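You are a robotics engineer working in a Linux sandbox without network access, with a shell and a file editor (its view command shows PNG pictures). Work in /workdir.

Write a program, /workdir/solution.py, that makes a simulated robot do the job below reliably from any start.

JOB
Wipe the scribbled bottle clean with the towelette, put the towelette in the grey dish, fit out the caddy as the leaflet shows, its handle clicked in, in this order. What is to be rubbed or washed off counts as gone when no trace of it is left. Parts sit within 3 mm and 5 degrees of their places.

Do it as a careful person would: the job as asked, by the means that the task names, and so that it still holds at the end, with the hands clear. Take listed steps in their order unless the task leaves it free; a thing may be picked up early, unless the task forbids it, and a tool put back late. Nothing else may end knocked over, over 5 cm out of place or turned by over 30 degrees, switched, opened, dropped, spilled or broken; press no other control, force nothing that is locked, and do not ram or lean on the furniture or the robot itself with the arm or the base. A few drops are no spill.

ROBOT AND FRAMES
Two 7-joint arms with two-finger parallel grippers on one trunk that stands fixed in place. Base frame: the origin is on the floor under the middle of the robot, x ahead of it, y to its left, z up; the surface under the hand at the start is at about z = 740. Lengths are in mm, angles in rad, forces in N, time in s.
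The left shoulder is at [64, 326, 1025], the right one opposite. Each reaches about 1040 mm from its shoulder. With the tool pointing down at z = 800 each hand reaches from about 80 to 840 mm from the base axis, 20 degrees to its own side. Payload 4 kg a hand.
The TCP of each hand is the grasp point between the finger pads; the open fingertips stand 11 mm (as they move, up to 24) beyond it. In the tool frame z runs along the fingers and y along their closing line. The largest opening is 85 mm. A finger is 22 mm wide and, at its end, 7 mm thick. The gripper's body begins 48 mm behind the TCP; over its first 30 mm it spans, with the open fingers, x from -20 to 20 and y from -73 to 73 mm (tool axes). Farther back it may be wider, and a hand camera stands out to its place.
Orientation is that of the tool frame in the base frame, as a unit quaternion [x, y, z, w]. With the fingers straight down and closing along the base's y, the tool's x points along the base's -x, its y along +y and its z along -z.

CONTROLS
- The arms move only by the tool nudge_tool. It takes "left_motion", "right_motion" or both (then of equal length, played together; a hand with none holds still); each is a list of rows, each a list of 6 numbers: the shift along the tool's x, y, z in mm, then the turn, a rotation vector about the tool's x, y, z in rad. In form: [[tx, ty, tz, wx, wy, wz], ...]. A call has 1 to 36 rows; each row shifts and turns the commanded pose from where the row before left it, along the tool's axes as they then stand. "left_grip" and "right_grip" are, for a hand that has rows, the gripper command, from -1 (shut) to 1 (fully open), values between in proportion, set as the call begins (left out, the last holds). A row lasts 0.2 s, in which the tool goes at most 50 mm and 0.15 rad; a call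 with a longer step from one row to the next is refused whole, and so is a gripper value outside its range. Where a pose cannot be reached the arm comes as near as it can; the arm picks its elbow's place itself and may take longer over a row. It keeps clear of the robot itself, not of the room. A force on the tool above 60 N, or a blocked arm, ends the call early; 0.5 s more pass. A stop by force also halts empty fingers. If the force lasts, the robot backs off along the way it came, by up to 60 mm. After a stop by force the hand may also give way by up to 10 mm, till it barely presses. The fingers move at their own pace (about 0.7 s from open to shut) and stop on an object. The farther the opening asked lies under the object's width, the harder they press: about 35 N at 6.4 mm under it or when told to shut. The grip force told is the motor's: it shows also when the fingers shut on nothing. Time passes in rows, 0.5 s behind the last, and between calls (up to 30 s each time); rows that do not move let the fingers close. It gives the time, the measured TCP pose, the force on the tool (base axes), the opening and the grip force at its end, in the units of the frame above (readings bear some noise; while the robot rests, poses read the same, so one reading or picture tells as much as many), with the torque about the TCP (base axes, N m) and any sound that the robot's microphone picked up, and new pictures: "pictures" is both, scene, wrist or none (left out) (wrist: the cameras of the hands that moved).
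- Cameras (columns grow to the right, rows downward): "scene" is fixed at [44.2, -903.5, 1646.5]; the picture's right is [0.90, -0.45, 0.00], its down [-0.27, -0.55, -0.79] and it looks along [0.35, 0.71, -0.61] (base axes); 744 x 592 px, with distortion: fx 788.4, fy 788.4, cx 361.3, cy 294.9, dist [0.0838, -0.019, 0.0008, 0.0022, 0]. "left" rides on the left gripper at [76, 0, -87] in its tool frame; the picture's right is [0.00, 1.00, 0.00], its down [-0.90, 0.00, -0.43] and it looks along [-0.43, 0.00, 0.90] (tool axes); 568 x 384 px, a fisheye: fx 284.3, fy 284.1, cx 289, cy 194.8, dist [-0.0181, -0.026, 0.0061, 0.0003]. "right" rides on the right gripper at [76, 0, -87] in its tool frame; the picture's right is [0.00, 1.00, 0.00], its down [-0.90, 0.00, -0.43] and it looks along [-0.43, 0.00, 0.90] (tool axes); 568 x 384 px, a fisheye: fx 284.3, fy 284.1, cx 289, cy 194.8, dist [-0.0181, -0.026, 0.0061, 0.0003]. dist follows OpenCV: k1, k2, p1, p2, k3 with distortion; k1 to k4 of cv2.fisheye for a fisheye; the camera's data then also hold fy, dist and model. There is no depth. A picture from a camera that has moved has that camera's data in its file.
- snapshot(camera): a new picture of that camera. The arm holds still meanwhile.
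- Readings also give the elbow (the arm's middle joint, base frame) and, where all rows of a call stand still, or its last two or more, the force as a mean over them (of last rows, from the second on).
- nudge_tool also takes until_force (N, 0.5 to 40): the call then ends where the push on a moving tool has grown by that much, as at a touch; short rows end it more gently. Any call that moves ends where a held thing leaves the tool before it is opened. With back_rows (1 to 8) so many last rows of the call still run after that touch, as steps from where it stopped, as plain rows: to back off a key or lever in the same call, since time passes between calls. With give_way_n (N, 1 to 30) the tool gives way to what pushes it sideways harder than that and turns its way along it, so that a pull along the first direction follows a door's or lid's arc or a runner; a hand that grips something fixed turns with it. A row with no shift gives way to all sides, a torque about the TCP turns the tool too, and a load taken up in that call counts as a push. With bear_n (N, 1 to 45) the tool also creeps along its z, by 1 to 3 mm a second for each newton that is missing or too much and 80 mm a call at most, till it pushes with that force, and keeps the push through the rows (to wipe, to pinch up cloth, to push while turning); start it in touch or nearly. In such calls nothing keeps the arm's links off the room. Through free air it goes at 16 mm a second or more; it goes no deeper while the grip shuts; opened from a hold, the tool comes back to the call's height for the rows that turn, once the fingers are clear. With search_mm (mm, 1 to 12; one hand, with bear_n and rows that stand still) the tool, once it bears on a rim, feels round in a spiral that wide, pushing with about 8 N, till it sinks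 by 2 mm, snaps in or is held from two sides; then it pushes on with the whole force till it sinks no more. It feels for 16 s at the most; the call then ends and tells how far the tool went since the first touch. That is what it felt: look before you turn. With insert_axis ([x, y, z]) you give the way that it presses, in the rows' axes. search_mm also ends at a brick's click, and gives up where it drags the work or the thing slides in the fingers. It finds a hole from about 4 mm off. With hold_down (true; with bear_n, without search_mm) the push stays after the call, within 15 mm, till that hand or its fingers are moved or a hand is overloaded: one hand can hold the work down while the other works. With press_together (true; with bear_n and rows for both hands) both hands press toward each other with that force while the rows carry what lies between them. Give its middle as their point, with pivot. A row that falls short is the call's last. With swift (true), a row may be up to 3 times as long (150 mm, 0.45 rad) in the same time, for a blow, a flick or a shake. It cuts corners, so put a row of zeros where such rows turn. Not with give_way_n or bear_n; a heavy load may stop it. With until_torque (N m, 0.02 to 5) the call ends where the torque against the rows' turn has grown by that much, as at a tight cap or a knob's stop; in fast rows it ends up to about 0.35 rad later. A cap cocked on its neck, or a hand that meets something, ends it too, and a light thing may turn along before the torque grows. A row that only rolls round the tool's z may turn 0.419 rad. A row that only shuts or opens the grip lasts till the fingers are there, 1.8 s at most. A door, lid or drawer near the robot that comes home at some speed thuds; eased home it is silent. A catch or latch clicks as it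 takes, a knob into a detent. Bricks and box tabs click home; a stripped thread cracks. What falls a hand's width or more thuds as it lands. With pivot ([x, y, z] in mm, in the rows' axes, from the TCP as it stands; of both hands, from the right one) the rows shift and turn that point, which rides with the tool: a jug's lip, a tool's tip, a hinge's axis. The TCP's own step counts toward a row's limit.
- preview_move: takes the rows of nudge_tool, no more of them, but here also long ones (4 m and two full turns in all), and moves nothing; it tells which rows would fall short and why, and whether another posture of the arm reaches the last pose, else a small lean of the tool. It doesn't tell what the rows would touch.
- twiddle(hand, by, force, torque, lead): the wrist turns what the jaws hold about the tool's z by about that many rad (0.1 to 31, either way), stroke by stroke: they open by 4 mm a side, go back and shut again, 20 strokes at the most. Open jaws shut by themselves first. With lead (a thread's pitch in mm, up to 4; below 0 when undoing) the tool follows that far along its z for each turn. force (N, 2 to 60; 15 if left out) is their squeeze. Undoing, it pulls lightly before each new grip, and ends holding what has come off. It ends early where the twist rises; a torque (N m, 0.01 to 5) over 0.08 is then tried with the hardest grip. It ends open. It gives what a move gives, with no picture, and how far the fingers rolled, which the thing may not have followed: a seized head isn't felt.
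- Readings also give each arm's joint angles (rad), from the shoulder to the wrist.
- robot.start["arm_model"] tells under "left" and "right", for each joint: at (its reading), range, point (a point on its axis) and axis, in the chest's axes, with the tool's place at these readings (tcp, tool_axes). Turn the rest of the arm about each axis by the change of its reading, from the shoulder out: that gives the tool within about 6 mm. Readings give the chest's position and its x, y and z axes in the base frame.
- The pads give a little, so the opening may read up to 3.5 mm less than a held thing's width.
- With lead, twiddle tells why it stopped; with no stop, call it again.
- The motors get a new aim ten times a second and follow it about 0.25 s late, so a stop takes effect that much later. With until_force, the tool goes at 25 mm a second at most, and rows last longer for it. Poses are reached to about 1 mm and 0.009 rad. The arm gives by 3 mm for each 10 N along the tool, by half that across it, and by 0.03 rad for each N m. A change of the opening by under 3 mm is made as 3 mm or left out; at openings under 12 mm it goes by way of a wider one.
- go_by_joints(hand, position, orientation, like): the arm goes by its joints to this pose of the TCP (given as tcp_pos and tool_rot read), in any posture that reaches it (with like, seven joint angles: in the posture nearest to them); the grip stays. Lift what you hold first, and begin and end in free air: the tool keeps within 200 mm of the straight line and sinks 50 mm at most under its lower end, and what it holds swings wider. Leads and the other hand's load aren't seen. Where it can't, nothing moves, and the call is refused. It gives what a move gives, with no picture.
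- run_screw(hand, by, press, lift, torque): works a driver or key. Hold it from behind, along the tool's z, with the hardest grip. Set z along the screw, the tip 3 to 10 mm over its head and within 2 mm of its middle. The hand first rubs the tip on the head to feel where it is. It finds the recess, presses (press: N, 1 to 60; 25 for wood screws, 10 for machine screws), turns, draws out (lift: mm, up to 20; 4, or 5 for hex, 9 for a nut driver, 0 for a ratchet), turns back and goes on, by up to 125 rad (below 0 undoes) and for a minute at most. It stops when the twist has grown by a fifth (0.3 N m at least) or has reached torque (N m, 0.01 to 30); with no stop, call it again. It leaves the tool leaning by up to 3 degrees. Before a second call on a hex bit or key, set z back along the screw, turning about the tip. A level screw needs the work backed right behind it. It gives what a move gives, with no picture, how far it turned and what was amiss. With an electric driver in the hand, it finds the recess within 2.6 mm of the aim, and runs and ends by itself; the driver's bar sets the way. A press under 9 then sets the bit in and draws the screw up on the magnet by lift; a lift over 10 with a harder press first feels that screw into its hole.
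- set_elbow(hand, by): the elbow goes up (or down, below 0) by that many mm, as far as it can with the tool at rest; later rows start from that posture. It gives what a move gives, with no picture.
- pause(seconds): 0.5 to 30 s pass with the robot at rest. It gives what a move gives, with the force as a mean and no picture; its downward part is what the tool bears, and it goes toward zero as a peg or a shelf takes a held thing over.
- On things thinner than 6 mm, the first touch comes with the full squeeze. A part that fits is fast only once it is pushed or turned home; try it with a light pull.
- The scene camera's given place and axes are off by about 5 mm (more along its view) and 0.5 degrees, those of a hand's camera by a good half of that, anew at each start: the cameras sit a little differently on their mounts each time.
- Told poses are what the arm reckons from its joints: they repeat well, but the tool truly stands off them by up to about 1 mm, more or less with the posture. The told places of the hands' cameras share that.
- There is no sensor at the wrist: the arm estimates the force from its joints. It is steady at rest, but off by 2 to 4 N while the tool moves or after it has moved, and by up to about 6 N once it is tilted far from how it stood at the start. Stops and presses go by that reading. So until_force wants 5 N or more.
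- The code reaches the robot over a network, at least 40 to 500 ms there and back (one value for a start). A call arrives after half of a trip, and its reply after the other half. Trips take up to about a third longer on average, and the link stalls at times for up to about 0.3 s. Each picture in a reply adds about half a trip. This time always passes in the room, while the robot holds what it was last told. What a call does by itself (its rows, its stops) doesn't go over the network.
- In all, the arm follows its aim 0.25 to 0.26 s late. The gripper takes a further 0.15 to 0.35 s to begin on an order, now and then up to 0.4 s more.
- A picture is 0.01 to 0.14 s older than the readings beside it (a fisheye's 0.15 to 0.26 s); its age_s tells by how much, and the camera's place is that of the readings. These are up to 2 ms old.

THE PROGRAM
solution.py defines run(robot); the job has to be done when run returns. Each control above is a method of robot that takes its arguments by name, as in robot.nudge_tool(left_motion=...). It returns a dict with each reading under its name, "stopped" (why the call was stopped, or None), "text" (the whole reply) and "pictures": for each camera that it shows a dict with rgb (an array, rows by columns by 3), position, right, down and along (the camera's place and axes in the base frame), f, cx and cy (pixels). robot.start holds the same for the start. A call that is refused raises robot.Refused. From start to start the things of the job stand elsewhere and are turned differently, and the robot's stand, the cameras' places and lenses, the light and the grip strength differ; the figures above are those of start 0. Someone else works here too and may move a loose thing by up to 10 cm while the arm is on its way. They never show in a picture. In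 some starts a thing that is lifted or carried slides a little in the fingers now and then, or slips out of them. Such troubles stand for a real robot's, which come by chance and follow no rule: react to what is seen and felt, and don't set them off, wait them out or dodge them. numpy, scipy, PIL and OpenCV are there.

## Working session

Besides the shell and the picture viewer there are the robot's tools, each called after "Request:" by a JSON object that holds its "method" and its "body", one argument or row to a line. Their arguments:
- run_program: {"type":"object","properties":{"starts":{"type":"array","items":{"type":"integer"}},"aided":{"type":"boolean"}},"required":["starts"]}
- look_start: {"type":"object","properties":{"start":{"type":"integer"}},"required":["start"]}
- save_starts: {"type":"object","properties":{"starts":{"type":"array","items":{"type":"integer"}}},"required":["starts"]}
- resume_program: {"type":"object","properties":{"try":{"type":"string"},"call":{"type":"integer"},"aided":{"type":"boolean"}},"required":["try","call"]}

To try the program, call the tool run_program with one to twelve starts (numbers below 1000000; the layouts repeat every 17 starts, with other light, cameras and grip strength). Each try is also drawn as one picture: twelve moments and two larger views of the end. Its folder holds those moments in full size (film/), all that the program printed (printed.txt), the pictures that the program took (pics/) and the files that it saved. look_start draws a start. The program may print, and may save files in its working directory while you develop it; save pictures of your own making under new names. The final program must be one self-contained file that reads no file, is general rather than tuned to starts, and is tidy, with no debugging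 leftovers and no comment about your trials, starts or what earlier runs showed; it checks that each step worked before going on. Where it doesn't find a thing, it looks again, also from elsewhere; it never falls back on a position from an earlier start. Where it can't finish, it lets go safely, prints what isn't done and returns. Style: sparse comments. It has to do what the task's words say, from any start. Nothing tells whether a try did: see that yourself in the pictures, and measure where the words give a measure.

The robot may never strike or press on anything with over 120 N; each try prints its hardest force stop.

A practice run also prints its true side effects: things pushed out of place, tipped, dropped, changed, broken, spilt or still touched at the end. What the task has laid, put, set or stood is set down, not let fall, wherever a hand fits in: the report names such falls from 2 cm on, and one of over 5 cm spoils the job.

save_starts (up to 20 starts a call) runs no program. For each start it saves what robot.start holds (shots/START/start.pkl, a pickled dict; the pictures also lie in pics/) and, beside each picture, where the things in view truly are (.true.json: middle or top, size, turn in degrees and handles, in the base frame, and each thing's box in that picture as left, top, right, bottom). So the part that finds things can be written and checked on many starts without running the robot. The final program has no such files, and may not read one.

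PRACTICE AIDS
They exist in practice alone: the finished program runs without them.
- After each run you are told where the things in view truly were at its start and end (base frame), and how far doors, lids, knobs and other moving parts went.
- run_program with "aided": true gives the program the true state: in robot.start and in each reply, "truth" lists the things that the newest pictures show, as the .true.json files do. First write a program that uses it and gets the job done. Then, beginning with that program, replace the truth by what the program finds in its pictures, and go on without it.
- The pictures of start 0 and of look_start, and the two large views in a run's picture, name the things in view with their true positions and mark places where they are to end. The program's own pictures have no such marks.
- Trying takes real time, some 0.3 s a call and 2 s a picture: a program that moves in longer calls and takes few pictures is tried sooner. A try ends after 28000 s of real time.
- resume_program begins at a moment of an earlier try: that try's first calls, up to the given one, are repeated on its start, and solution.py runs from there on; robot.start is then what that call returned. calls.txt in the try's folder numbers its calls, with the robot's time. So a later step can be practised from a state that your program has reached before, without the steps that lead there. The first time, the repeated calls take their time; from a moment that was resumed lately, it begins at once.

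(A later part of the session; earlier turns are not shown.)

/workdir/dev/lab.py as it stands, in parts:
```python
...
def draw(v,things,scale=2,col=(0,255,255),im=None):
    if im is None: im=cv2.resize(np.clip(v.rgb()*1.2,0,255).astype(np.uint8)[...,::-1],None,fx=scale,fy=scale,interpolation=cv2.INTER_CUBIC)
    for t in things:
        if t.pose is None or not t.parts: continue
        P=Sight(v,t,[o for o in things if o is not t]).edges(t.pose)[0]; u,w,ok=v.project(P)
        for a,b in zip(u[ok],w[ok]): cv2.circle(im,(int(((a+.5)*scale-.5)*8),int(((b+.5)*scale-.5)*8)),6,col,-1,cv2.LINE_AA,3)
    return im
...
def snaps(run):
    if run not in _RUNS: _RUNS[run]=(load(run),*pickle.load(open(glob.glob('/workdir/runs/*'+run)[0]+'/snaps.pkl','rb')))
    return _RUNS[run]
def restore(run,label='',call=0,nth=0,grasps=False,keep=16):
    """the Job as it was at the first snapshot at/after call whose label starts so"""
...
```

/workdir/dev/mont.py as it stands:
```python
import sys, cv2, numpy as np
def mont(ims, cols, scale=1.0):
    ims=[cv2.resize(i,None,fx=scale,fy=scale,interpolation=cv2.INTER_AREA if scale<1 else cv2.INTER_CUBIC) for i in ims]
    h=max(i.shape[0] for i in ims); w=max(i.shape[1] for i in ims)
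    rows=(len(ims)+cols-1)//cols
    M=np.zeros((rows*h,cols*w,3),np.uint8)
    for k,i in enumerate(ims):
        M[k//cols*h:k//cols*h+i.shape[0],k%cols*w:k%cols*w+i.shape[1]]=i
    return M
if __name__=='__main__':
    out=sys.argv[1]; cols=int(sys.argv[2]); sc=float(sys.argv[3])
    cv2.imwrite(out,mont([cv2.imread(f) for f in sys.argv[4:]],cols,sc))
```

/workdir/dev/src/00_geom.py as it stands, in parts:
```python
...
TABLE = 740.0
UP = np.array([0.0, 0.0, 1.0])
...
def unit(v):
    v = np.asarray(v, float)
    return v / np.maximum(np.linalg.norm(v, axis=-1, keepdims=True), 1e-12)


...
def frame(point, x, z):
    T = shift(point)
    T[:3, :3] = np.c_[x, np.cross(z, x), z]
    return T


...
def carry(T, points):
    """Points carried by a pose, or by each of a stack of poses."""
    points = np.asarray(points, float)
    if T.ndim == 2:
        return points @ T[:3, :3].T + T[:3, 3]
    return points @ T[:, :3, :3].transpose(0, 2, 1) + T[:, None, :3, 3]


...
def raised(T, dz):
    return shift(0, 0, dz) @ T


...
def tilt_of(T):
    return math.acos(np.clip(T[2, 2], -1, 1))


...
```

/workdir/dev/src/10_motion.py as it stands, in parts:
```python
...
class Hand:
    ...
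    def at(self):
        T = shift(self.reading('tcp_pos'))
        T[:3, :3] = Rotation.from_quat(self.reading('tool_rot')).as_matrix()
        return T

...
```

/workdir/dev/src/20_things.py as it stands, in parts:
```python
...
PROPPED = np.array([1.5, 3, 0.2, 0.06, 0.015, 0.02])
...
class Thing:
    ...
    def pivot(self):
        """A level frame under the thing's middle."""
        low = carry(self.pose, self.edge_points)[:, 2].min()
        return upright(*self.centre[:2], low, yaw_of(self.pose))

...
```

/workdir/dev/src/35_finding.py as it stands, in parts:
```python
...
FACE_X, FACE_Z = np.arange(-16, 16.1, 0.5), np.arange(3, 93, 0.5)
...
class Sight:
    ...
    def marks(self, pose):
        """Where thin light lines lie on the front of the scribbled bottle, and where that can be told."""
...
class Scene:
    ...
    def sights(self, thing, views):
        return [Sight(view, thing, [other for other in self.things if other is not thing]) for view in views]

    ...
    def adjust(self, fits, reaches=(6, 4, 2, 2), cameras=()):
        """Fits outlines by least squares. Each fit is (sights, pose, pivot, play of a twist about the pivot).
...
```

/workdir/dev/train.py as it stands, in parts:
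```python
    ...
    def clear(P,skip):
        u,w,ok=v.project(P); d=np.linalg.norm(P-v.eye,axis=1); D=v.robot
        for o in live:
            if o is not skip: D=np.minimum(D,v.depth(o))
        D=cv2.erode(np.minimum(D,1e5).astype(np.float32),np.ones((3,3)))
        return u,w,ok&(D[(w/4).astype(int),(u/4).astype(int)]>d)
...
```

```bash
cd /workdir; sed -n 12,200p runs/023_start149/out.txt | cut -c1-170
```

```text
    conditioner bottle [ 658. -123.  806.] y118 t0 ERR [ 0.1 -0.7  0.1] -1.1 t0
    hair oil [ 604. -251.  804.] y-139 t0 ERR [ 0.2 -0.2 -0.1] 0.8 t0
    bath foam [572. -73. 803.] y120 t0 ERR [-0.4 -0.1 -0.1] -0.2 t0
    hand cream [ 496. -285.  800.] y153 t0 ERR [-0.6 -0.5  0.2] 0.2 t0
    deodorant [459. -95. 796.] y40 t0 ERR [-0.1 -0.6 -0.1] -1.1 t0
    talc [680. -21. 797.] y-103 t0 ERR [ 0.4 -0.7  0.1] -80.9 t0
[20] find_scribble 
 [22] track conditioner bottle -> [658 -123 806] y118 t0 ERR [0.2 -0.6 0.3] -1.0 t0
 [22] marked -> None
 [22] marked -> (1856, 799)
= -> [658 -123 806] y-62 t0 ERR [0.2 -0.6 0.3] -1.0 t0
[22] plan conditioner bottle -> (goal right <wipe c1.0 w54> [439 270 753] None)
[22] take_towelette 
[30] plan conditioner bottle -> (goal right <wipe c1.0 w54> [439 270 753] None)
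[30] take right conditioner bottle <wipe c1.0 w54>
 [32] track conditioner bottle -> [658 -122 806] y-61 t0 ERR [0.3 -0.5 0.3] -0.3 t0
 [34] close_on right <wipe c1.0 w54> -> 52.6 31.8 [0.3 -1.4 0.9]
[40] check_grasp right -> [444 217 813] y-174 t52 ERR [-0.2 -0.9 -0.3] 0.3 t52 slid [0 0 0] [0 0 0]
[41] lower right -> -1.83
[42] rub 
 [43] marked -> (1489, 833)
 [53] marked -> (76, 0)
 [61] marked -> (0, 0)
 [71] marked -> None
Trying again: the bottle does not lie right for wiping
[71] recover 
[73] plan conditioner bottle -> (goal right <wipe c1.0 w54> [440 151 751] None)
 [75] side_view right
[75] check_grasp right -> [439 106 819] y178 t47 ERR [0.2 -1.6 -2.3] -0.1 t46 slid [-5.2 -0.1 4.2] [0.2 11.3 -0 ]
[77] check_grasp right -> [439 105 818] y178 t44 ERR [-0.2 -1.5 -2.5] -0.1 t43 slid [-5.2 -0.1 4.2] [0.2 11.3 -0 ]
[78] lower right -> -3.43
[79] rub 
 [80] marked -> (0, 846)
 [90] marked -> None
Trying again: the bottle does not lie right for wiping
[90] recover 
[92] plan conditioner bottle -> (goal right <wipe c1.0 w54> [460 270 753] None)
 [95] side_view right
[95] check_grasp right -> [459 217 813] y178 t56 ERR [-0.4 -0.5 -2.1] 0.7 t55 slid [-4.4 -0.2 3.2] [0.2 12.8 -0.6]
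[97] check_grasp right -> [458 217 815] y178 t53 ERR [-0.5 -0.9 -1.9] 0.7 t53 slid [-4.4 -0.2 3.2] [0.2 12.8 -0.6]
[98] lower right -> -2.22
[99] rub 
 [100] marked -> (0, 831)
 [110] marked -> None
Trying again: the bottle does not lie right for wiping
[110] recover 
[112] plan conditioner bottle -> (goal right <wipe c1.0 w54> [440 111 751] None)
 [114] side_view right
[114] check_grasp right -> [438 66 817] y178 t44 ERR [-1 -1.5 -2 ] 0.5 t46 slid [-4.8 -0.1 3.3] [0.1 13.4 -0.7]
[115] lower right -> -4.58
[116] rub 
 [117] marked -> (0, 853)
 [127] marked -> None
Trying again: the bottle does not lie right for wiping
[127] recover 
[129] plan conditioner bottle -> (goal right <wipe c1.0 w54> [460 248 754] None)
[132] doubt dish ->
Trying again: the dish is not where it was
[132] recover 
[132] locate dish
 [134] hunt dish -> [463 440 740] False
 [136] hunt dish -> [416 462 740] True
= -> [416 462 751] y-180 t0 ERR [-46.6 21.7 0 ] -89.7 t0
[136] plan conditioner bottle -> (goal right <wipe c1.0 w54> [480 348 754] None)
 [138] side_view right
[138] check_grasp right -> [478 291 806] y177 t60 ERR [0.1 -0.6 -1.2] -0.7 t61 slid [-4.8 -0.1 3.1] [0 15.1 -0.6]
[139] lower right -> -3.06
[140] rub 
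 [141] marked -> (0, 874)
Trying again: the left hand was stopped: stopped in row 14 (left hand): the arm was blocked (hand on the other arm); the commanded pose is now the measured one
[149] recover 
[149] plan conditioner bottle -> (goal right <wipe c1.0 w54> [420 170 753] None)
 [151] side_view right
[151] check_grasp right -> [432 87 809] y179 t57 ERR [-0.3 -2.1 -3 ] -0.9 t58 slid [-7.8 0 5.4] [-0 19.2 -1 ]
[153] check_grasp right -> [419 119 813] y178 t52 ERR [-0.1 -2.1 -2.5] -1.2 t53 slid [-7.8 0 5.4] [-0 19.2 -1 ]
[154] lower right -> -4.93
[155] rub 
 [156] marked -> (0, 782)
Trying again: the left hand was stopped: stopped in row 4 (left hand): the arm was blocked (hand on the other arm); the commanded pose is now the measured one
[163] recover 
[164] plan conditioner bottle -> (goal right <wipe c1.0 w54> [440 71 751] None)
 [166] side_view right
[166] check_grasp right -> [439 27 819] y177 t49 ERR [-0.1 -1.9 -2.1] -1.5 t48 slid [-8.9 -0.1 6.4] [-0.3 27 -1.2]
[168] check_grasp right -> [439 26 818] y177 t44 ERR [-0.3 -1.4 -1.6] -1.5 t44 slid [-8.9 -0.1 6.4] [-0.3 27 -1.2]
[169] lower right -> -2.18
[170] rub 
 [171] marked -> (0, 748)
 [181] marked -> None
Trying again: the bottle does not lie right for wiping
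[181] recover 
[182] plan conditioner bottle -> (goal right <wipe c1.0 w54> [419 348 754] None)
 [185] side_view right
[185] check_grasp right -> [425 293 810] y-174 t65 ERR [-0.1 -2.4 -1.3] -1.0 t68 slid [-10.5 0 6.8] [-1.1 34.1 -1.7]
 [187] side_view right
[187] check_grasp right -> [425 292 807] y-174 t63 ERR [-0.2 -0.9 -2 ] -0.8 t63 slid [-10.4 -0 8 ] [-1.1 36.7 -1.6]
[188] lower right -> -3.42
[189] rub 
 [190] marked -> (77, 737)
Trying again: the left hand was stopped: out of reach
[197] recover 
[197] plan conditioner bottle -> (goal right <wipe c1.0 w54> [488 183 754] None)
Trying again: the left hand was stopped: out of reach
Not done: wiping the bottle; putting the bottle down; putting the towelette in the dish; fitting out the caddy (it did not work after many tries).
[198] let_go 
 [198] recover 
   NOWAY 198 the right hand cannot get out of the way [432. 306. 863.] [ 520. -180.  873.]
The hands are not clear yet: the right hand cannot get out of the way
[198] let_go 
 [198] recover 
   NOWAY 198 the right hand cannot get out of the way [432. 306. 863.] [ 520. -180.  873.]
The hands are not clear yet: the right hand cannot get out of the way
[198] let_go 
 [198] recover 
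   NOWAY 198 the right hand cannot get out of the way [432. 306. 863.] [ 520. -180.  873.]
The hands are not clear yet: the right hand cannot get out of the way
```

```bash
cd /workdir/dev; cat src/60_wiping.py
```

```text
# ---------------------------------------------------------------- wiping

SLOPES = np.radians((30, 38, 46))
STROKE = (32.0, 92.0)
CLOTH_PINCH = 3.0
NOISE_MARKS = 5


def wiper(bottle_pose, x, z, height, spin):
    """The tool pose with the fingertips so high over a point of the bottle's front, leant to follow its curve."""
    face = frame((x, -16 - height, z), (0, 0, -1), unit((-0.009 * x, 1, 0)))
    return bottle_pose @ face @ turn(0, 0, spin) @ shift(0, 0, -tip_reach(CLOTH_PINCH))


class Wiper(Handler):
    """The right hand holds the bottle aslant on the table, and the left hand rubs it with the towelette."""

    def __init__(self, robot):
        super().__init__(robot)
        self.passes = 0
        self.clean = False

    def marked(self, view, pose):
        """The points (x, z) of scribble and of print on the bottle's front, or None if the view does not show it."""
        response, clear = self.sights(self.scribbled, [view])[0].marks(pose)
        if clear[(FACE_Z > STROKE[0]) & (FACE_Z < STROKE[1])].mean() < 0.6:
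            return None
        rows, columns = np.nonzero(ndimage.binary_opening(response > 0.12, np.ones((2, 2))))
        points = np.c_[FACE_X[columns], FACE_Z[rows]]
        return points[points[:, 1] > 26], points[np.abs(points[:, 1] - 18) < 8]

    def find_scribble(self):
        """Turns the model of the bottle so that its front is the marked side."""
        thing, blank = self.scribbled, []
        for face in sorted((np.eye(4), FLIP), key=lambda face: -(thing.pose @ face)[0, 1]):
            pose = thing.pose @ face
            points = carry(pose, [(x, -18, z) for x in (-12, 12) for z in (10, 45, 85)])
            view = self.peek(points, 200, (0.5, 0.75, 1.0), yaw_of(pose) - math.pi / 2)
            self.track(thing)
            for side in (np.eye(4), FLIP):
                marks = self.marked(view, thing.pose @ side)
                if marks and sum(map(len, marks)) > 300:
                    thing.pose, thing.front_known = thing.pose @ side, True
                    return
                blank += [side] if marks else []
        if not blank:
            raise Trouble('the sides of the scribbled bottle cannot be seen')
        thing.pose, thing.front_known = thing.pose @ blank[0] @ FLIP, True

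    def wiping_spin(self, pose, spare=1.0):
        """How the left hand is best turned for a bottle in this pose, and what that costs."""
        best = np.inf, 0.0
        places = [(x, z, height) for x in (-15, 15) for z, height in ((STROKE[0], 0), (STROKE[1], 0), (60, 60))]
        for spin in (0.0, 0.4, -0.4):
            poses = np.array([wiper(pose, *place, spin) for place in (*places, (0, 20, 90), (0, 20, 160))])
            slack = self.left.slack(poses).min()
            if slack > 0.1 * spare:
                room = self.left.room(poses, CLOTH_PINCH, ignore=(self.scribbled, self.towelette), apart=None).min()
                if room > 3 + 9 * spare:
                    best = min(best, (5 * max(0.25 - slack, 0) + abs(spin) + max(30 - room, 0) / 15, spin))
        return best

    def stations(self):
        """Poses for wiping, each with a cost that leaves the holding to the right hand."""
        thing, found = self.scribbled, []
        ignore = thing, self.towelette
        leant = np.array([turn(0, 0, yaw) @ turn(slope - math.pi / 2, 0, 0) @ shift(0, -16, 0)
                          for slope in SLOPES for yaw in np.arange(1.6, 4.4, 0.15)])
        poses = np.concatenate([shift(*spot, TABLE) @ leant for spot, _ in self.free_spots(thing, 400, 25, 30, ignore)])
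        poses = poses[self.left.slack(poses @ wiper(np.eye(4), 0, 60, 0, 0)) > 0.1]
        holding = np.full(len(poses), np.inf)
        for grasp in [grasp for grasp in thing.grasps if grasp.role == WIPE]:
            slack = self.right.slack(poses @ grasp.pose)
            for part in np.array_split(np.flatnonzero(slack > 0.08), 8):
                room = self.right.room(poses[part] @ grasp.pose, grasp.opening, ignore=ignore, apart=None)
                cost = 5 * np.maximum(0.25 - slack[part], 0) + np.maximum(16 - room, 0) / 10 + grasp.cost / 2
                holding[part] = np.minimum(holding[part], np.where(room > 6, cost, np.inf))
        poses, holding = poses[np.isfinite(holding)], holding[np.isfinite(holding)]
        points = carry(poses, thing.balls[:, :3]).reshape(-1, 3)
        free = self.distance(points, np.tile(thing.balls[:, 3], len(poses)), ignore, 0.0)
        free = free.reshape(-1, len(thing.balls)).min(1)
        costs = np.maximum(70 - free, 0) / 25 + np.maximum(130 - self.inside_table(poses[:, :3, 3]), 0) / 80
        costs += self.spoilt(poses[:, :3, 3]) + 4 * (poses[:, 2, 2] - 0.5)
        for k in np.argsort(holding + costs / 2):
            if free[k] > 22 and len(found) < 60:
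                cost = costs[k] + self.wiping_spin(poses[k])[0]
                found += [(poses[k], np.array([[np.inf], [cost / 2]]))] if np.isfinite(cost) else []
        if not found:
            raise NoWay('there is no room for wiping')
        return found

    def wipe(self):
        """One move toward a clean bottle; tells whether it is clean."""
        thing = self.scribbled
        if self.clean:
            return True
        try:
            if not thing.front_known and (self.holder(thing) or tilt_of(thing.pose) > 0.1):
                self.stand_up(thing)
                return False
            if not thing.front_known:
                self.find_scribble()
            move = self.plan(thing, self.stations(), 20.0, WIPE)
        except NoWay:
            if self.left.load is self.bundle:
                self.lay_towelette_aside()
            raise
        if move[0] == 'goal' and self.left.load is None:
            self.take_towelette()
        elif self.advance(thing, move):
            self.failed_spots.append(move[3][:2, 3])
            self.prop(move[3])
            self.rub()
            self.failed_spots.pop()
        return False

    def prop(self, pose):
        """Rests the foot of the bottle on the table, to bear the rubbing."""
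        self.hover(self.right, pose, 20.0)
        if self.lower(self.right, pose, 5) > 12:
            raise Trouble('something is in the way of the bottle')
        self.right.busy = True

    def scribble_left(self):
        """Follows the propped bottle, which gives a little in the fingers, and returns the marks on it."""
        hand, thing = self.right, self.scribbled
        hand.insist()
        view = self.observe(hand)
        sights, pose = self.sights(thing, [view]), raised(thing.pose, TABLE - thing.pivot[2, 3])
        foot = frame(carry(pose, (0, 16, 0)), unit(pose[:3, 0] * (1, 1, 0)), UP)
        pose = self.adjust([(sights, pose, foot, PROPPED)], (9, 5, 3, 2))[0]
        marks = self.marked(view, pose)
        if marks is None or not self.borne_out(sights, pose):
            hand.wary = True
            raise Trouble('the bottle does not lie right for wiping')
        thing.pose, hand.grasp = pose, inverse(pose) @ hand.at
        return marks[0]

    def rub(self):
        """Rubs the whole front, then what is left until no trace shows, and then all of it once more."""
        thing, whole = self.scribbled, True
        marks = self.scribble_left()
        if len(marks) < 80 and not self.passes:
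            thing.front_known = False
            raise Trouble('the scribble is not on this side')
        cost, spin = self.wiping_spin(thing.pose, 0.0)
        if not np.isfinite(cost):
            raise Trouble('the towelette does not get to the bottle here')
        while not self.clean:
            if self.passes == 14:
                raise GiveUp('the scribble does not come off')
            spare = len(marks) < NOISE_MARKS * (1 + self.passes)
            if whole or spare:
                self.strokes(np.linspace(-13, 13, 5), STROKE, spin)
            else:
                (x0, z0), (x1, z1) = np.percentile(marks, (3, 97), 0) + ((-3, -9), (3, 9))
                lanes = np.linspace(x0, x1, 2 + round((x1 - x0) / 8)) + (0, 1.5, -1.5)[self.passes % 3]
                self.strokes(np.clip(lanes, -15, 15), np.clip((z0, z1), (STROKE[0], STROKE[0] + 15), (STROKE[1] - 15, STROKE[1])), spin)
            self.passes += 1
            marks, whole = self.scribble_left(), False
            self.clean = spare and len(marks) < NOISE_MARKS * (1 + self.passes)
        self.right.busy = False

    def strokes(self, lanes, ends, spin):
        """Rubs to and fro along each lane; the rests at the ends let the push even out."""
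        hand, pose = self.left, self.scribbled.pose
        away, start = wiper(pose, 0, 20, 90, spin), min(np.mean(ends), 60)
        hand.travel(away)
        hand.insist()
        hand.move(wiper(pose, lanes[0], start, 60, spin), wiper(pose, lanes[0], start, 18, spin), speed=0.4)
        try:
            if not hand.line(wiper(pose, lanes[0], start, -10, spin), until_force=5):
                raise Trouble('the towelette does not meet the bottle')
            for x in lanes:
                height = -16 - carry(inverse(pose) @ hand.aim, (0, 0, tip_reach(CLOTH_PINCH)))[1]
                keys = [wiper(pose, x, z, height, spin) for z in (ends[1], ends[1], ends[0], ends[0], ends[1])]
                hand.move(*keys, speed=0.3, bear_n=8)
                self.right.insist()
        finally:
            hand.line(hand.aim @ shift(0, 0, -50), away, speed=0.5)
        hand.insist()

    def stand_up(self, thing):
        """One move toward a bottle that stands on the open table."""
        source = self.source(thing)
        for rests in (thing.rests[:1], thing.rests[1:]):
            carried = self.aside(source, rests)
            if carried:
                _, i, j, berth = carried
                self.advance(thing, ('rest', self.hands[i], source.grasps[j], berth.pose, None))
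                return
        self.stuck = thing
        raise NoWay(f'there is no way to stand the {thing.name} up')

    def cloth_pose(self, point, yaw, opening, height):
        """The left tool over a point with both fingertips so high, if possible square to the yaw; or None."""
        spins, pitches = np.array(list(itertools.product(np.arange(16) * math.pi / 8, np.arange(-3, 4) * 0.13))).T
        poses = np.array([hanging((*point[:2], TABLE + height), yaw + spin) @ turn(0, pitch, 0)
                          for spin, pitch in zip(spins, pitches)]) @ shift(0, 0, -tip_reach(opening))
        slack = np.minimum(self.left.slack(poses), self.left.slack(raised(poses, 120)))
        room = self.left.room(raised(poses, 12), opening, ignore=(self.towelette,), apart=None)
        costs = 7 * np.maximum(0.18 - slack, 0) + np.maximum(12 - room, 0) / 5
        costs += 3.5 * np.abs(pitches) + 0.6 * np.abs(np.sin(2 * spins)) + 0.05 * np.abs(np.sin(spins))
        costs[(slack < 0.02) | (room < 2)] = np.inf
        return poses[costs.argmin()] if np.isfinite(costs.min()) else None

    def take_towelette(self):
        """Pinches a fold up in the middle of the towelette."""
        hand, cloth = self.left, self.towelette
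        for looked in (False, True):
            tool = self.cloth_pose(cloth.centre, yaw_of(cloth.pose), 50, 7)
            if tool is None:
                raise NoWay('the towelette is out of reach')
            hand.travel(raised(tool, 130), 50.0)
            if not looked:
                middle = self.cloth_heap(cloth.pose, [self.observe(hand)])
                if middle is None:
                    self.doubt(cloth, self.count - 1)
                    raise Trouble('the towelette is not where it was')
                cloth.pose = upright(*middle[:2], TABLE, yaw_of(cloth.pose))
        hand.move(raised(tool, 20))
        hand.line(tool, speed=0.3, until_force=6)
        hand.send([hand.aim] * 5, bear_n=6)
        hand.send([hand.aim] * 7, 0.0, bear_n=6)
        hand.line(raised(hand.aim, 120), speed=0.6)
        if hand.opening < 0.7:
            self.doubt(cloth, self.count)
            raise Trouble('the towelette was not caught')
        hand.load, hand.pinch, cloth.pose = self.bundle, 0.45 * min(hand.opening, 2.0), None
        hand.grasp = shift(0, 0, 52 + tip_reach(CLOTH_PINCH)) @ DOWN

    def drop_towelette(self, tool, floor):
        """Lowers the towelette to the tool pose, lets go and looks at it."""
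        hand = self.left
        hand.move(raised(tool, 40), speed=0.5)
        hand.line(tool, speed=0.3, until_force=8)
        hand.insist()
        hand.load = None
        hand.grip(70.0)
        self.towelette.moved(upright(*tool[:2, 3], floor, yaw_of(tool @ DOWN)), self.count, STANDING)
        hand.move(raised(tool, 140), speed=0.5)

    def lay_towelette_aside(self):
        for spot, _ in self.free_spots(self.towelette):
            tool = self.cloth_pose(spot, 0.0, CLOTH_PINCH, 8)
            if tool is not None:
                self.left.travel(raised(tool, 100))
                self.drop_towelette(tool, TABLE)
                return

    def put_towelette_away(self):
        """One move toward the towelette in the dish; tells whether it lies there."""
        hand, dish = self.left, self.dish
        if hand.load is None:
            if self.towelette_in_dish():
                return True
            self.take_towelette()
        for looked in (False, True):
            tool = self.cloth_pose(dish.centre, yaw_of(dish.pose), CLOTH_PINCH, 11)
            if tool is None:
                raise NoWay('the dish is out of reach')
            hand.travel(raised(tool, 100 if looked else 170))
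            hand.insist()
            if not looked:
                self.observe(hand)
                self.track(dish, 1)
        self.drop_towelette(tool, TABLE + 3)
        return False

    def towelette_in_dish(self):
        """Whether something bright covers the floor of the dish and nothing pale hangs over its rim."""
        dish, cloth = self.dish, self.towelette
        if np.linalg.norm(cloth.centre[:2] - dish.centre[:2]) > 70:
            return False
        view = self.peek(dish.centre, 270, (1.5, 1.3), ignore=(cloth, dish))
        dish.doubted = cloth.doubted = False
        self.track(dish, 1)
        x, y = np.meshgrid(np.arange(-124, 125, 2.0), np.arange(-102, 103, 2.0))
        points = np.dstack([x, y, np.full(x.shape, 22.0)])
        outside = box_distance(points, column(94.4, 72.2, -50, 90, 14))
        sight = Sight(view, dish, [thing for thing in self.things if thing not in (dish, cloth)])
        rgb, shown = sight.skin(dish.pose, points, UP)
        u, v, _ = view.project(carry(dish.pose, points))
        pale = (View.match[view.code(u, v), PALE] > 0.5) & (coarse(sight.trust, u, v) > 0.5) & (shown > 0)
        spilling = ndimage.binary_opening(pale & (outside > 4) & (outside < 24), np.ones((3, 3))).sum() * 4
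        levels = rgb[(outside < -14) & (shown > 0), 1]
        covered = len(levels) and (levels > 1.22 * np.percentile(levels, 20)).mean() > 0.12
        return bool(covered) and spilling < 120
```

```bash
cd /workdir/dev; cat src/10_motion.py
```

```text
# ---------------------------------------------------------------- the arms

UPPER_ARM, FOREARM, HAND_LENGTH = 420.8, 314.5, 309.5
FULL_OPENING = 85.3
ROW_MM, ROW_RAD = 47.0, 0.142


def tip_reach(opening):
    """How far the fingertips stand beyond the TCP."""
    return math.sqrt(57.15 ** 2 - (opening / 2 - 5.1) ** 2) - 32.0


def hand_balls(opening):
    """Balls (x, y, z, radius) that fill the gripper, its camera and the wrist."""
    w, tip = opening / 2, tip_reach(opening)
    knuckle = np.array([w + 23, tip - 49])
    crank = np.array([np.interp(opening, (0, 38, 85), v) for v in ((55, 61, 62), (-63, -71, -85))])
    finger = [(x, w + 3.5, tip - 3.5, 3.5) for x in (-7.5, 0, 7.5)]
    finger += [(x, w + 6.5, tip - s, 6.5) for x in (-5, 5) for s in (12, 20, 28, 36)]
    finger += [(x, *(knuckle + t * (crank - knuckle)), 8.5) for x in (-4, 4) for t in (0, .33, .66, 1)]
    finger += [(x, w + 9 + t * (4 - w), tip - 46 - t * (tip + 38), 8) for x in (-10, 10) for t in (0, .3, .6)]
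    finger += [(0, 12, -63, 15), (0, 22, -84, 20), (0, 24, -116, 14), (21, 12, -116, 14), (-21, 12, -116, 14),
               (62, 28, -157, 22)]
    middle = [(82, 0, -99, 20), (52, 0, -116, 11), (62, 0, -157, 22), (-42, 0, -98, 21), (0, 0, -135, 39),
              (0, 0, -172, 41), (0, 0, -212, 41), (0, 0, -255, 46), (0, 0, -305, 55)]
    finger = np.array(finger)
    return np.vstack([finger, finger * (1, -1, 1, 1), middle])


def limb_balls(shoulder, elbow, wrist):
    steps = np.linspace(0, 1, 6)[:-1, None]
    points = np.concatenate([a[..., None, :] + steps * (b - a)[..., None, :]
                             for a, b in ((np.broadcast_to(shoulder, elbow.shape), elbow), (elbow, wrist))], -2)
    return points, np.full(points.shape[-2], 58.0)


def posture(shoulder, poses):
    """Wrist, elbow (raised), reach, wrist bend, wrist roll and the forearm's roll for a stack of tool poses."""
    z = poses[:, :3, 2]
    wrist = poses[:, :3, 3] - HAND_LENGTH * z
    reach = np.linalg.norm(wrist - shoulder, axis=1)
    out = (wrist - shoulder) / reach[:, None]
    span = np.minimum(reach, UPPER_ARM + FOREARM - 0.1)
    along = (UPPER_ARM ** 2 - FOREARM ** 2 + span ** 2) / (2 * span)
    height = np.sqrt(np.maximum(UPPER_ARM ** 2 - along ** 2, 0))
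    elbow = shoulder + along[:, None] * out + height[:, None] * unit(UP - out * out[:, 2:])
    forearm, across = unit(wrist - elbow), unit(np.cross(UP, out))
    fore = np.einsum('ni,nij->nj', forearm, poses[:, :3, :3])
    wring = np.abs(np.arctan2((z * across).sum(1), (z * np.cross(across, forearm)).sum(1)))
    return wrist, elbow, reach, np.arccos(np.clip(fore[:, 2], -1, 1)), np.arctan2(fore[:, 1], fore[:, 0]), wring


def resampled(keys, speed=1.0):
    """One pose a row along a chain of poses, eased in and out."""
    lengths = [max(d / ROW_MM, a / ROW_RAD) for d, a in (gap(A, B) for A, B in zip(keys, keys[1:]))]
    marks = np.concatenate([[0], np.cumsum(lengths)])
    steps = []
    while sum(steps) < marks[-1] or not steps:
        n = len(steps) + 1
        steps = [min(speed, 0.3 * (min(i, n - 1 - i) + 1)) for i in range(n)]
    poses = []
    for s in np.cumsum(steps) * marks[-1] / sum(steps):
        i = min(np.searchsorted(marks, s, side='right') - 1, len(lengths) - 1)
        poses.append(between(keys[i], keys[i + 1], min((s - marks[i]) / max(lengths[i], 1e-9), 1.0)))
    return poses


def state_of(T):
    """A tool pose as position, yaw and the lean in the yawed frame."""
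    lean, yaw = lean_and_yaw(T @ DOWN)
    return np.array([*T[:3, 3], yaw, *carry(turn(0, 0, -yaw), lean)[:2]])


def poses_of(states):
    spins = Rotation.from_rotvec(states[:, 3:4] * UP) * Rotation.from_rotvec(np.c_[states[:, 4:], np.zeros(len(states))])
    return stacked(spins, states[:, :3]) @ DOWN


class Hand:
    """One arm: readings, moves, and the search for free ways."""

    def __init__(self, cell, side):
        self.cell, self.side = cell, side
        start = cell.robot.start
        foot = start['arm_model'][side]['point'][0]
        self.shoulder = np.array(start['chest position']) + (foot[0], foot[1], 0)
        self.sign = 1 if side == 'left' else -1
        self.aim = self.at
        self.load = None
        self.grasp = None
        self.hold = None
        self.pinch = 0.0
        self.busy = False
        self.astray = False
        self.wary = False

    def reading(self, name):
        return self.cell.reply[f'{self.side}_{name}']

    @property
    def at(self):
        T = shift(self.reading('tcp_pos'))
        T[:3, :3] = Rotation.from_quat(self.reading('tool_rot')).as_matrix()
        return T

    @property
    def opening(self):
        return self.reading('opening')

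    @property
    def force(self):
        return np.array(self.reading('wrist_force'))

    @property
    def other(self):
        return self.cell.right if self.side == 'left' else self.cell.left

    def bearing(self, point):
        return math.atan2(point[1] - self.shoulder[1], point[0] - self.shoulder[0])

    def send(self, poses, width=None, **options):
        """Runs one row for each pose. Returns why it stopped, if it did."""
        for first in range(0, len(poses), 36):
            rows = []
            for T in poses[first:first + 36]:
                step = inverse(self.aim) @ T
                rows.append([round(float(v), 5) for v in (*step[:3, 3], *rotvec(step))])
                self.aim = T
            order = {f'{self.side}_motion': rows}
            if width is not None:
                order[f'{self.side}_grip'] = float(np.clip(2 * width / FULL_OPENING - 1, -1, 1))
            reply = self.cell.call('nudge_tool', **order, **options)
            why = reply['stopped'] or ('out of reach' in reply['text'] and 'out of reach')
            distance, angle = gap(self.aim, self.at)
            if why or distance > 2.2 or angle > 0.02:
                self.aim = self.at
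            if why:
                return why
        return None

    def line(self, *keys, speed=1.0, **options):
        """Goes straight from pose to pose, slowing down at each."""
        legs = zip((self.aim, *keys), keys)
        return self.send([T for leg in legs for T in resampled(leg, speed)], **options)

    def move(self, *keys, **options):
        why = self.line(*keys, **options)
        if why:
            raise Trouble(f'the {self.side} hand was stopped: {why}')

    def grip(self, width):
        self.send([self.aim], width)

    def settle(self, goal, mm=0.7, rad=0.005, tries=4):
        """Corrects the pose until the reading is that near to the goal."""
        for _ in range(tries):
            distance, angle = gap(self.at, goal)
            if distance <= mm and angle <= rad:
                return
            self.aim = between(self.aim, self.at, 0.5) if distance > 1.2 or angle > 0.009 else self.aim
            self.line(goal)

    def holding(self):
        """Whether the load is still between the fingers."""
        if self.reading('finger_force') < 8:
            self.send([self.aim] * 4)
        return self.opening > self.pinch

    def insist(self):
        if not self.holding():
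            raise Trouble(f'the {self.load.name} has slipped out of the {self.side} hand')

    def mind_elbow(self):
        sag = posture(self.shoulder, self.at[None])[1][0, 2] - self.reading('elbow')[2]
        if sag > 50:
            self.cell.call('set_elbow', hand=self.side, by=float(sag))

    def mind_wrist(self):
        """Undoes a wrist that has flipped over or wound itself up."""
        wring, bend = self.reading('joint angles')[4:6]
        if bend < 0 or abs(wring) > 2.7:
            with contextlib.suppress(Trouble):
                self.park()
            self.reset(self.aim if self.parked else self.rest)

    def reset(self, goal):
        """Goes to a pose by the joints, into the posture that the planning assumes."""
        bend, roll = posture(self.shoulder, goal[None])[3:5]
        like = [-self.sign * self.bearing(goal[:3, 3]), 0.3, 0.0, 1.4, 0.0, bend[0], -self.sign * roll[0]]
        self.cell.call('go_by_joints', hand=self.side, position=goal[:3, 3].tolist(),
                       orientation=Rotation.from_matrix(goal[:3, :3]).as_quat().tolist(),
                       like=[float(v) for v in like])
        self.aim = goal if gap(goal, self.at)[0] < 3 else self.at

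    def balls(self, loaded=True):
        """Middles and radii of balls that fill this arm and its load as they stand."""
        T, hand = self.at, self.outline(self.opening, self.load if loaded else None, self.grasp)
        limb, radii = limb_balls(self.shoulder, np.array(self.reading('elbow')), carry(T, (0, 0, -HAND_LENGTH)))
        return np.vstack([carry(T, hand[:, :3]), limb]), np.concatenate([hand[:, 3], radii])

    @staticmethod
    def outline(opening, load=None, grasp=None):
        balls = hand_balls(opening)
        if load is None:
            return balls
        return np.vstack([balls, np.c_[carry(inverse(grasp), load.balls[:, :3]), load.balls[:, 3]]])

    def slack(self, poses):
        """How far each pose is from the arm's limits; below 0 it is beyond them."""
        reach, bend, roll, wring = posture(self.shoulder, poses)[2:]
        return np.min([(729 - reach) / 100, (reach - 290) / 100, 1.97 - bend, bend - 0.3 - 0.13 * wring,
                       2.85 - np.abs(roll), (2.15 - wring) / 2], 0)

    def swept(self, poses, opening, load=None, grasp=None):
        """Middles and radii of balls that fill this arm and its load at all of the poses."""
        balls = self.outline(opening, load, grasp)
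        wrist, elbow = posture(self.shoulder, poses)[:2]
        limb, limb_radii = limb_balls(self.shoulder, elbow, wrist)
        points = np.concatenate([carry(poses, balls[:, :3]), limb[:, 3:]], 1)
        return points.reshape(-1, 3), np.tile(np.concatenate([balls[:, 3], limb_radii[3:]]), len(poses))

    def room(self, poses, opening, load=None, grasp=None, ignore=(), apart=25.0):
        """The free distance round the arm, and its load, at each pose. The other arm counts as so much nearer."""
        balls = self.swept(poses, opening, load, grasp)
        free = np.minimum(self.cell.distance(*balls, (load, self.load, self.other.load, *ignore)), 80.0)
        if apart is not None:
            free = np.minimum(free, ball_gaps(balls, self.other.balls(self.other.load not in (load, *ignore))) - apart)
        return free.reshape(len(poses), -1).min(1)

    def unwound(self, states):
        """The states with their yaws on the branch on which the wrist's roll stays within its range."""
        states = np.array(states)
        wrist, _, _, _, roll, _ = posture(self.shoulder, poses_of(states))
        level = np.arctan2(*(wrist - self.shoulder).T[1::-1]) + math.pi + roll
        states[:, 3] = level + wrap(states[:, 3] - level)
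        return states

    def waypoints(self, a, b, count):
        """States to go by: over both ends at several heights, round them, and scattered along the way."""
        rng = np.random.default_rng(count)
        states = [np.r_[p[:2], z, q[3:]] for p in (a, b) for q in (a, b)
                  for z in (p[2] + 25, *np.arange(min(a[2], b[2]) + 45, 1150, 45)) if z > p[2]]
        states += [np.r_[carry(T, (0, 0, -back)) + dz * UP, p[3:]] for p, T in zip((a, b), poses_of(np.array([a, b])))
                   for back, dz in ((50, 0), (100, 0), (170, 0), (60, 60), (100, 100))]
        states += [p + rng.normal(size=(count // 4, 6)) * (70, 70, 50, 0.3, 0.1, 0.1) for p in (a, b)]
        hub = self.shoulder + (390, -self.sign * 130, 0)
        share, turned, leant, drawn, rise = rng.random((5, count, 1))
        points = a[:3] + share * (b[:3] - a[:3]) + rng.normal(size=(count, 3)) * (90, 90, 0)
        points += drawn ** 3 * (hub - points) + rise ** 3 * (1150 - points[:, 2:]) * UP
        turns = a[3:] + turned * (b[3:] - a[3:])
        turns[:, 1:] *= np.clip(3 * leant - 1, 0, 1)
        turns[count // 2:] += rng.normal(size=(count - count // 2, 3)) * (0.6, 0.25, 0.25)
        return self.unwound(np.vstack([*states, np.c_[points, turns]]))

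    def route(self, start, goal, opening, load=None, grasp=None, apart=25.0):
        """The legs of a short free way within reach, or None. A load gets room to slide down, if there is any."""
        searches = ((38.0, 0.5, (110,)), (14.0, 0.12, (70, 260)), (7.0, 0.06, (90,)))[load is None:]
        ways = (self.way(start, goal, (opening, load, grasp), apart, *search) for search in searches)
        return next(filter(None, ways), None)

    def way(self, start, goal, burden, apart, margin, ramp, counts):
        a, b = self.unwound([state_of(start), state_of(goal)])
        tight = self.room(np.array([start, goal]), *burden, apart=apart) - 1.5
        least = min(0.0, self.slack(np.array([start, goal])).min() - 0.02)

        def passable(poses):
            away = np.linalg.norm(poses[:, None, :3, 3] - (a[:3], b[:3]), axis=-1)
            wanted = np.minimum((tight + np.maximum(0.12 * away, ramp * (away - 25))).min(1), margin)
            return self.room(poses, *burden, apart=apart) >= wanted

        def leg(p, q):
            n = math.ceil(max(np.linalg.norm(q[:3] - p[:3]) / 16, np.linalg.norm(q[3:] - p[3:]) / 0.09, 1))
            poses = poses_of(np.linspace(p, q, n + 1))
            if self.slack(poses).min() < least or np.abs(np.diff(posture(self.shoulder, poses)[4])).max() > 1:
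                return None
            return poses if passable(poses[n // 8::max(n // 4, 1)]).all() and passable(poses).all() else None

        direct = leg(a, np.r_[b[:3], a[3] + wrap(b[3] - a[3]), b[4:]])
        if direct is not None:
            return [direct]
        for count in counts:
            states = self.waypoints(a, b, count)
            states = states[self.slack(poses_of(states)) >= least]
            states = np.vstack([a, b, states[passable(poses_of(states))] if len(states) else states])
            length = np.linalg.norm(states[:, None, :3] - states[:, :3], axis=-1) / ROW_MM
            angle = np.linalg.norm(states[:, None, 3:] - states[:, 3:], axis=-1) / ROW_RAD
            height = np.maximum(states[:, 2] - min(a[2], b[2]), 0) * (burden[1] is not None) / 160
            cost = (np.maximum(length, angle) + 0.3 * length) * (1 + height + height[:, None]) + 1.5
            legs, rooms = {}, self.room(poses_of(states), *burden, apart=apart)
            while len(legs) < 3 * count:
                total, before = dijkstra(cost, indices=0, return_predecessors=True)
                chain = [1]
                if not np.isfinite(total[chain[0]]):
                    break
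                while chain[0]:
                    chain.insert(0, before[chain[0]])
                steps = list(zip(chain, chain[1:]))
                for i, j in sorted(steps, key=lambda step: rooms[list(step)].min()):
                    if (i, j) not in legs:
                        legs[i, j] = leg(states[i], states[j])
                    if legs[i, j] is None:
                        cost[i, j] = cost[j, i] = 0
                        break
                else:
                    return [legs[step] for step in steps]
        return None

    def travel(self, goal, width=None):
        """Goes to a pose along a free way; the other arm makes room unless it is at work."""
        self.mind_wrist()
        burden = max(self.opening, width or 0), self.load, self.grasp
        apart = 0.0 if self.other.busy else 25.0
        can_yield = not (self.other.busy or self.other.parked)
        cramped = self.room(goal[None], *burden)[0] < min(14, self.room(goal[None], *burden, apart=None)[0])
        way = None if cramped and can_yield else self.route(self.aim, goal, *burden, apart)
        if way is None and can_yield:
            self.other.park()
            way = self.route(self.aim, goal, *burden, apart)
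        if way is None:
            raise NoWay(f'no free way for the {self.side} hand')
        self.follow(way, width)

    def claim(self, poses, opening, ignore):
        """Has the other arm make room if it is in the way of these poses."""
        free = [self.room(poses, opening, ignore=ignore, apart=apart).min() for apart in (20.0, None)]
        if free[0] < min(free[1], 0):
            self.other.park()

    def follow(self, way, width=None):
        why = self.send([T for leg in way for T in resampled(leg)], width)
        if why:
            raise Trouble(f'the {self.side} hand was stopped: {why}')

    @property
    def rest(self):
        return hanging(self.shoulder + (370, self.sign * 130, 45), -self.sign * 1.6)

    @property
    def parked(self):
        return np.linalg.norm(self.at[:3, 3] - self.rest[:3, 3]) < 30

    def park(self):
        if self.parked:
            return
        point = self.rest[:3, 3]
        roll = posture(self.shoulder, self.aim[None])[4][0]
        goals = [hanging(point, self.bearing(point) + math.pi + float(np.clip(roll, -2, 2)))]
        if self.load is not None:
            goals.insert(0, shift(point - self.aim[:3, 3]) @ self.aim)
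        for goal in goals:
            way = self.slack(goal[None])[0] > 0 and self.route(self.aim, goal, self.opening, self.load, self.grasp)
            if way:
                return self.follow(way)
        raise NoWay(f'the {self.side} hand cannot get out of the way')
```

```bash
cd /workdir/dev; cat t/at.py; python3 - <<'E'
import sys; sys.path.insert(0,'/workdir/dev')
from lab import *
run='023_start149'
log,sn,shots=snaps(run)
ims=[]
for call in (53,61,71,80,90,110):
    J=restore(run,'view',call,keep=2); v=J.views[-1]
    t=J.scribbled
    tr=[x for x in v.truth if 'scrib' in x['name']]
    print(call,v.call,v.side,t.centre,np.degrees(tilt_of(t.pose)),tr and (tr[0]['centre'],tr[0]['yaw'],tr[0]['tilt']), J.right.at[:3,3], J.left.at[:3,3])
    ims.append(draw(v,[t],1))
cv2.imwrite('/tmp/a.png',np.vstack([np.hstack(ims[:3]),np.hstack(ims[3:])]))
E
```

```text
# at.py RUN:LABEL:CALL:NVIEWS ... draws the newest views at that snapshot
import sys; sys.path.insert(0,"/workdir/dev")
from lab import *
ims=[]
for a in sys.argv[1:]:
    run,label,call,k=a.split(':')
    J=restore(run,label,int(call),keep=int(k))
    for v in J.views: ims.append(draw(v,[*J.dividers,J.handle,J.caddy],1))
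cv2.imwrite('/tmp/a.png',mont(ims,3,1))
53 52 right [442.47 217.87 791.97] 52.427548533189125 ([444.0, 218.0, 790.0], -174.0, 57) [446.6 191.8 808.6] [428.1 331.5 865.9]
61 60 right [443.64 216.86 788.37] 57.02388471734768 ([444.0, 217.0, 789.0], -174.0, 60) [446.7 190.1 806.6] [431.3 320.6 872.2]
71 70 right [443.76 215.24 785.46] 60.58072259204176 ([444.0, 215.0, 786.0], -174.0, 62) [447.1 188.2 804.4] [432.2 311.7 875.9]
80 79 right [438.76 105.48 818.47] 44.28155739233761 ([439.0, 108.0, 797.0], 178.0, 44) [438.6  88.1 822.5] [432.  311.3 920.7]
90 89 right [438.77 107.28 798.05] 43.35968955363126 ([439.0, 107.0, 797.0], 178.0, 46) [438.5  87.  822.1] [439.6 226.5 854.5]
110 109 right [457.89 217.07 791.13] 53.36603791323257 ([459.0, 218.0, 791.0], 177.0, 55) [457.8 194.  813. ] [459.5 319.5 869.1]
```

View /tmp/a.png

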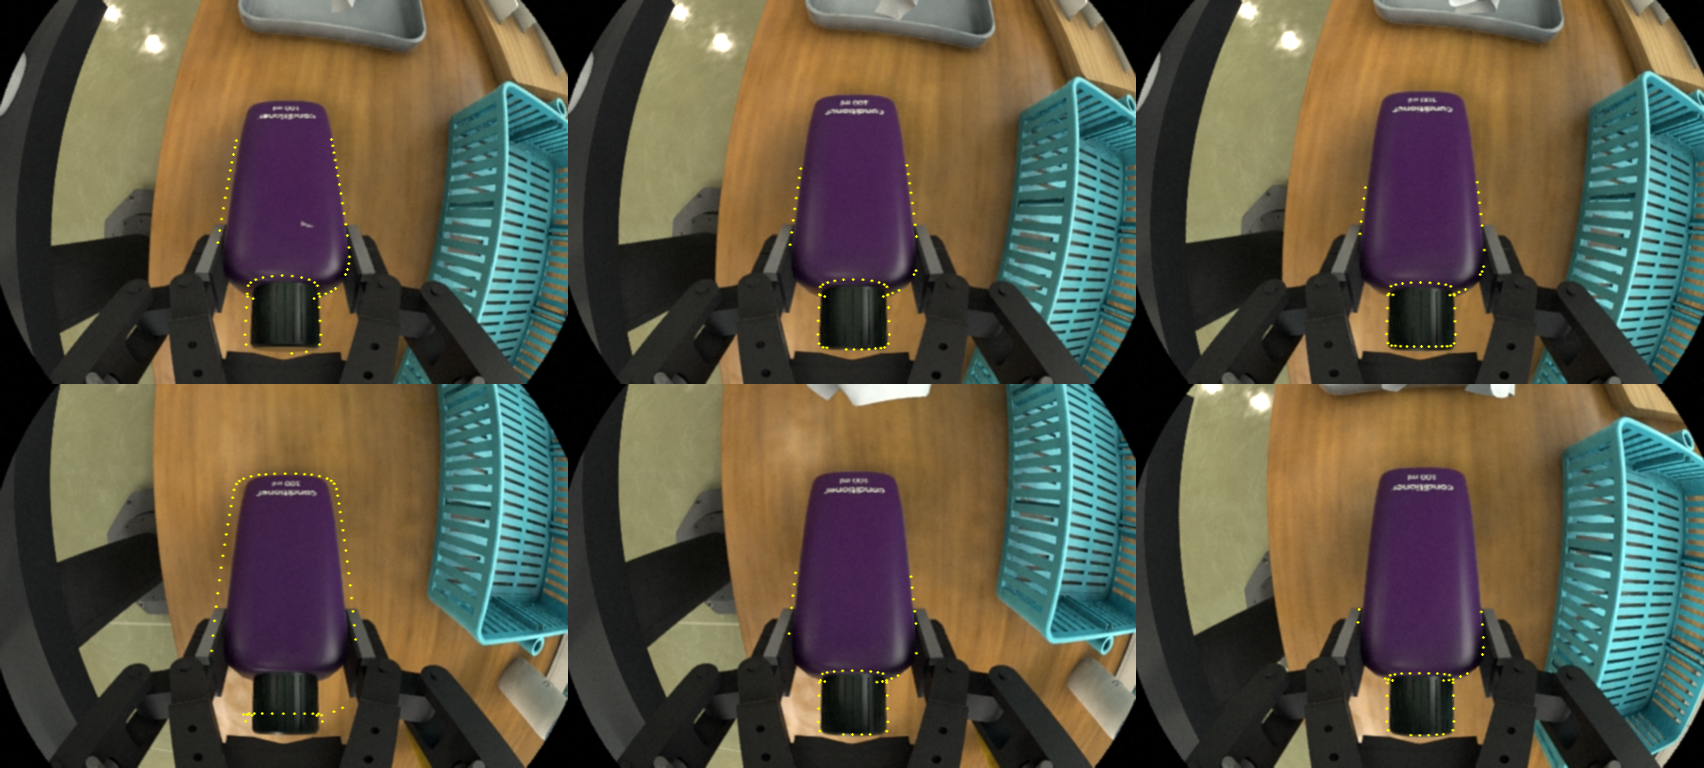

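```bash
cd /workdir/dev; grep -n -A8 "def make_bundle" src/20_things.py; sed -n 110,150p src/20_things.py; cat > t/clear.py <<'E'
import sys; sys.path.insert(0,'/workdir/dev')
from lab import *
for run in sys.argv[1:]:
    log,sn,shots=snaps(run); out=[]
    for k,(i,side,tcp,balls,gain) in shots.items():
        if log[i][3].strip()=='rub':
            J=restore(run,f'view {k}',0,keep=1); v=J.views[-1]; t=J.scribbled
            pose=raised(t.pose,TABLE-t.pivot[2,3]); s=J.sights(t,[v])
            foot=frame(carry(pose,(0,16,0)),unit(pose[:3,0]*(1,1,0)),UP)
            pose=J.adjust([(s,pose,foot,PROPPED)],(9,5,3,2))[0]
            r,c=s[0].marks(pose); out.append('%.2f'%c[(FACE_Z>32)&(FACE_Z<92)].mean())
    print(run,out)
    import lab; lab._RUNS.clear()
E
python3 t/clear.py $(cd ../runs; ls -d 023_*)
```

```text
230:def make_bundle():
231-    """The towelette as it hangs from the fingers."""
232-    return Thing('bundle', [column(62, 45, 0, 30, 20), column(55, 25, 30, 60, 10)], [])
233-
234-
235-def make_leaflet():
236-    rings, colours = solid((0, 210, 0.5, PRINT), (307, 210, 0.5, PRINT), roundness=(0.002, 0.1))
237-    sheet = carry(shift(0, -96, 0) @ turn(-0.53, 0, 0), rings)
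238-    steps = [block((-210, 210), (-96 + 15.5 * i, 96), (26.5 * i, 26.5 * (i + 1))) for i in range(10)]
        lengths = np.linalg.norm(edges[:, 3:6] - edges[:, :3], axis=1)
        bent = (np.abs(edges[:, 6:10] - edges[:, 10:]).max(1) > 0.01) & (lengths > 0.3)
        counts = np.ceil(lengths / 6).astype(int) * bent
        shares = np.concatenate([(np.arange(n) + 0.5) / n for n in counts if n])[:, None]
        edges = np.repeat(edges, counts, 0)
        run = edges[:, 3:6] - edges[:, :3]
        self.edge_points = edges[:, :3] + shares * run
        self.edge_runs = run / np.repeat(counts, counts)[:, None]
        self.edge_faces = edges[:, 6:].reshape(-1, 2, 4)

    def distance(self, points):
        return np.min([box_distance(points, box) for box in self.boxes], 0)

    @property
    def centre(self):
        return carry(self.pose, self.middle)

    @property
    def pivot(self):
        """A level frame under the thing's middle."""
        low = carry(self.pose, self.edge_points)[:, 2].min()
        return upright(*self.centre[:2], low, yaw_of(self.pose))

    @property
    def freedom(self):
        """The play for refining the pose; an outline does not tell how a round bottle is turned."""
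        return self.play * (1, 1, 1, 1, 1, 0.002 if self.round and tilt_of(self.pose) < 0.3 else 1)

    def moved(self, pose, since, play):
        self.pose, self.since, self.play = pose, since, play
        self.doubted = self.vouched = False


def bottle(name, boxes, parts, round_=False):
    thing = Thing(name, boxes, parts)
    thing.round, thing.crown = round_, 2 * thing.half[2] - 0.1
    hy = thing.half[1]
    thing.rests += [shift(0, 0, hy) @ turn(s * math.pi / 2, 0, 0) for s in (1, -1)]
    return thing


023_start140 ['1.00', '1.00', '1.00', '1.00']
023_start141 ['1.00', '0.99', '0.79']
023_start142 ['1.00', '1.00', '1.00']
023_start143 ['1.00', '0.95', '0.84']
023_start144 ['1.00', '1.00', '1.00']
023_start145 ['1.00', '1.00', '1.00']
023_start146 ['1.00', '1.00', '1.00']
023_start147 ['1.00', '1.00', '1.00', '1.00', '1.00', '1.00', '1.00']
023_start148 ['1.00', '1.00', '1.00']
023_start149 ['1.00', '0.99', '0.74', '0.53', '1.00', '0.48', '1.00', '0.21', '1.00', '0.00', '1.00', '1.00', '1.00', '0.00', '1.00']
023_start150 ['1.00', '0.97', '0.87']
023_start151 ['1.00', '1.00', '1.00', '1.00']
```

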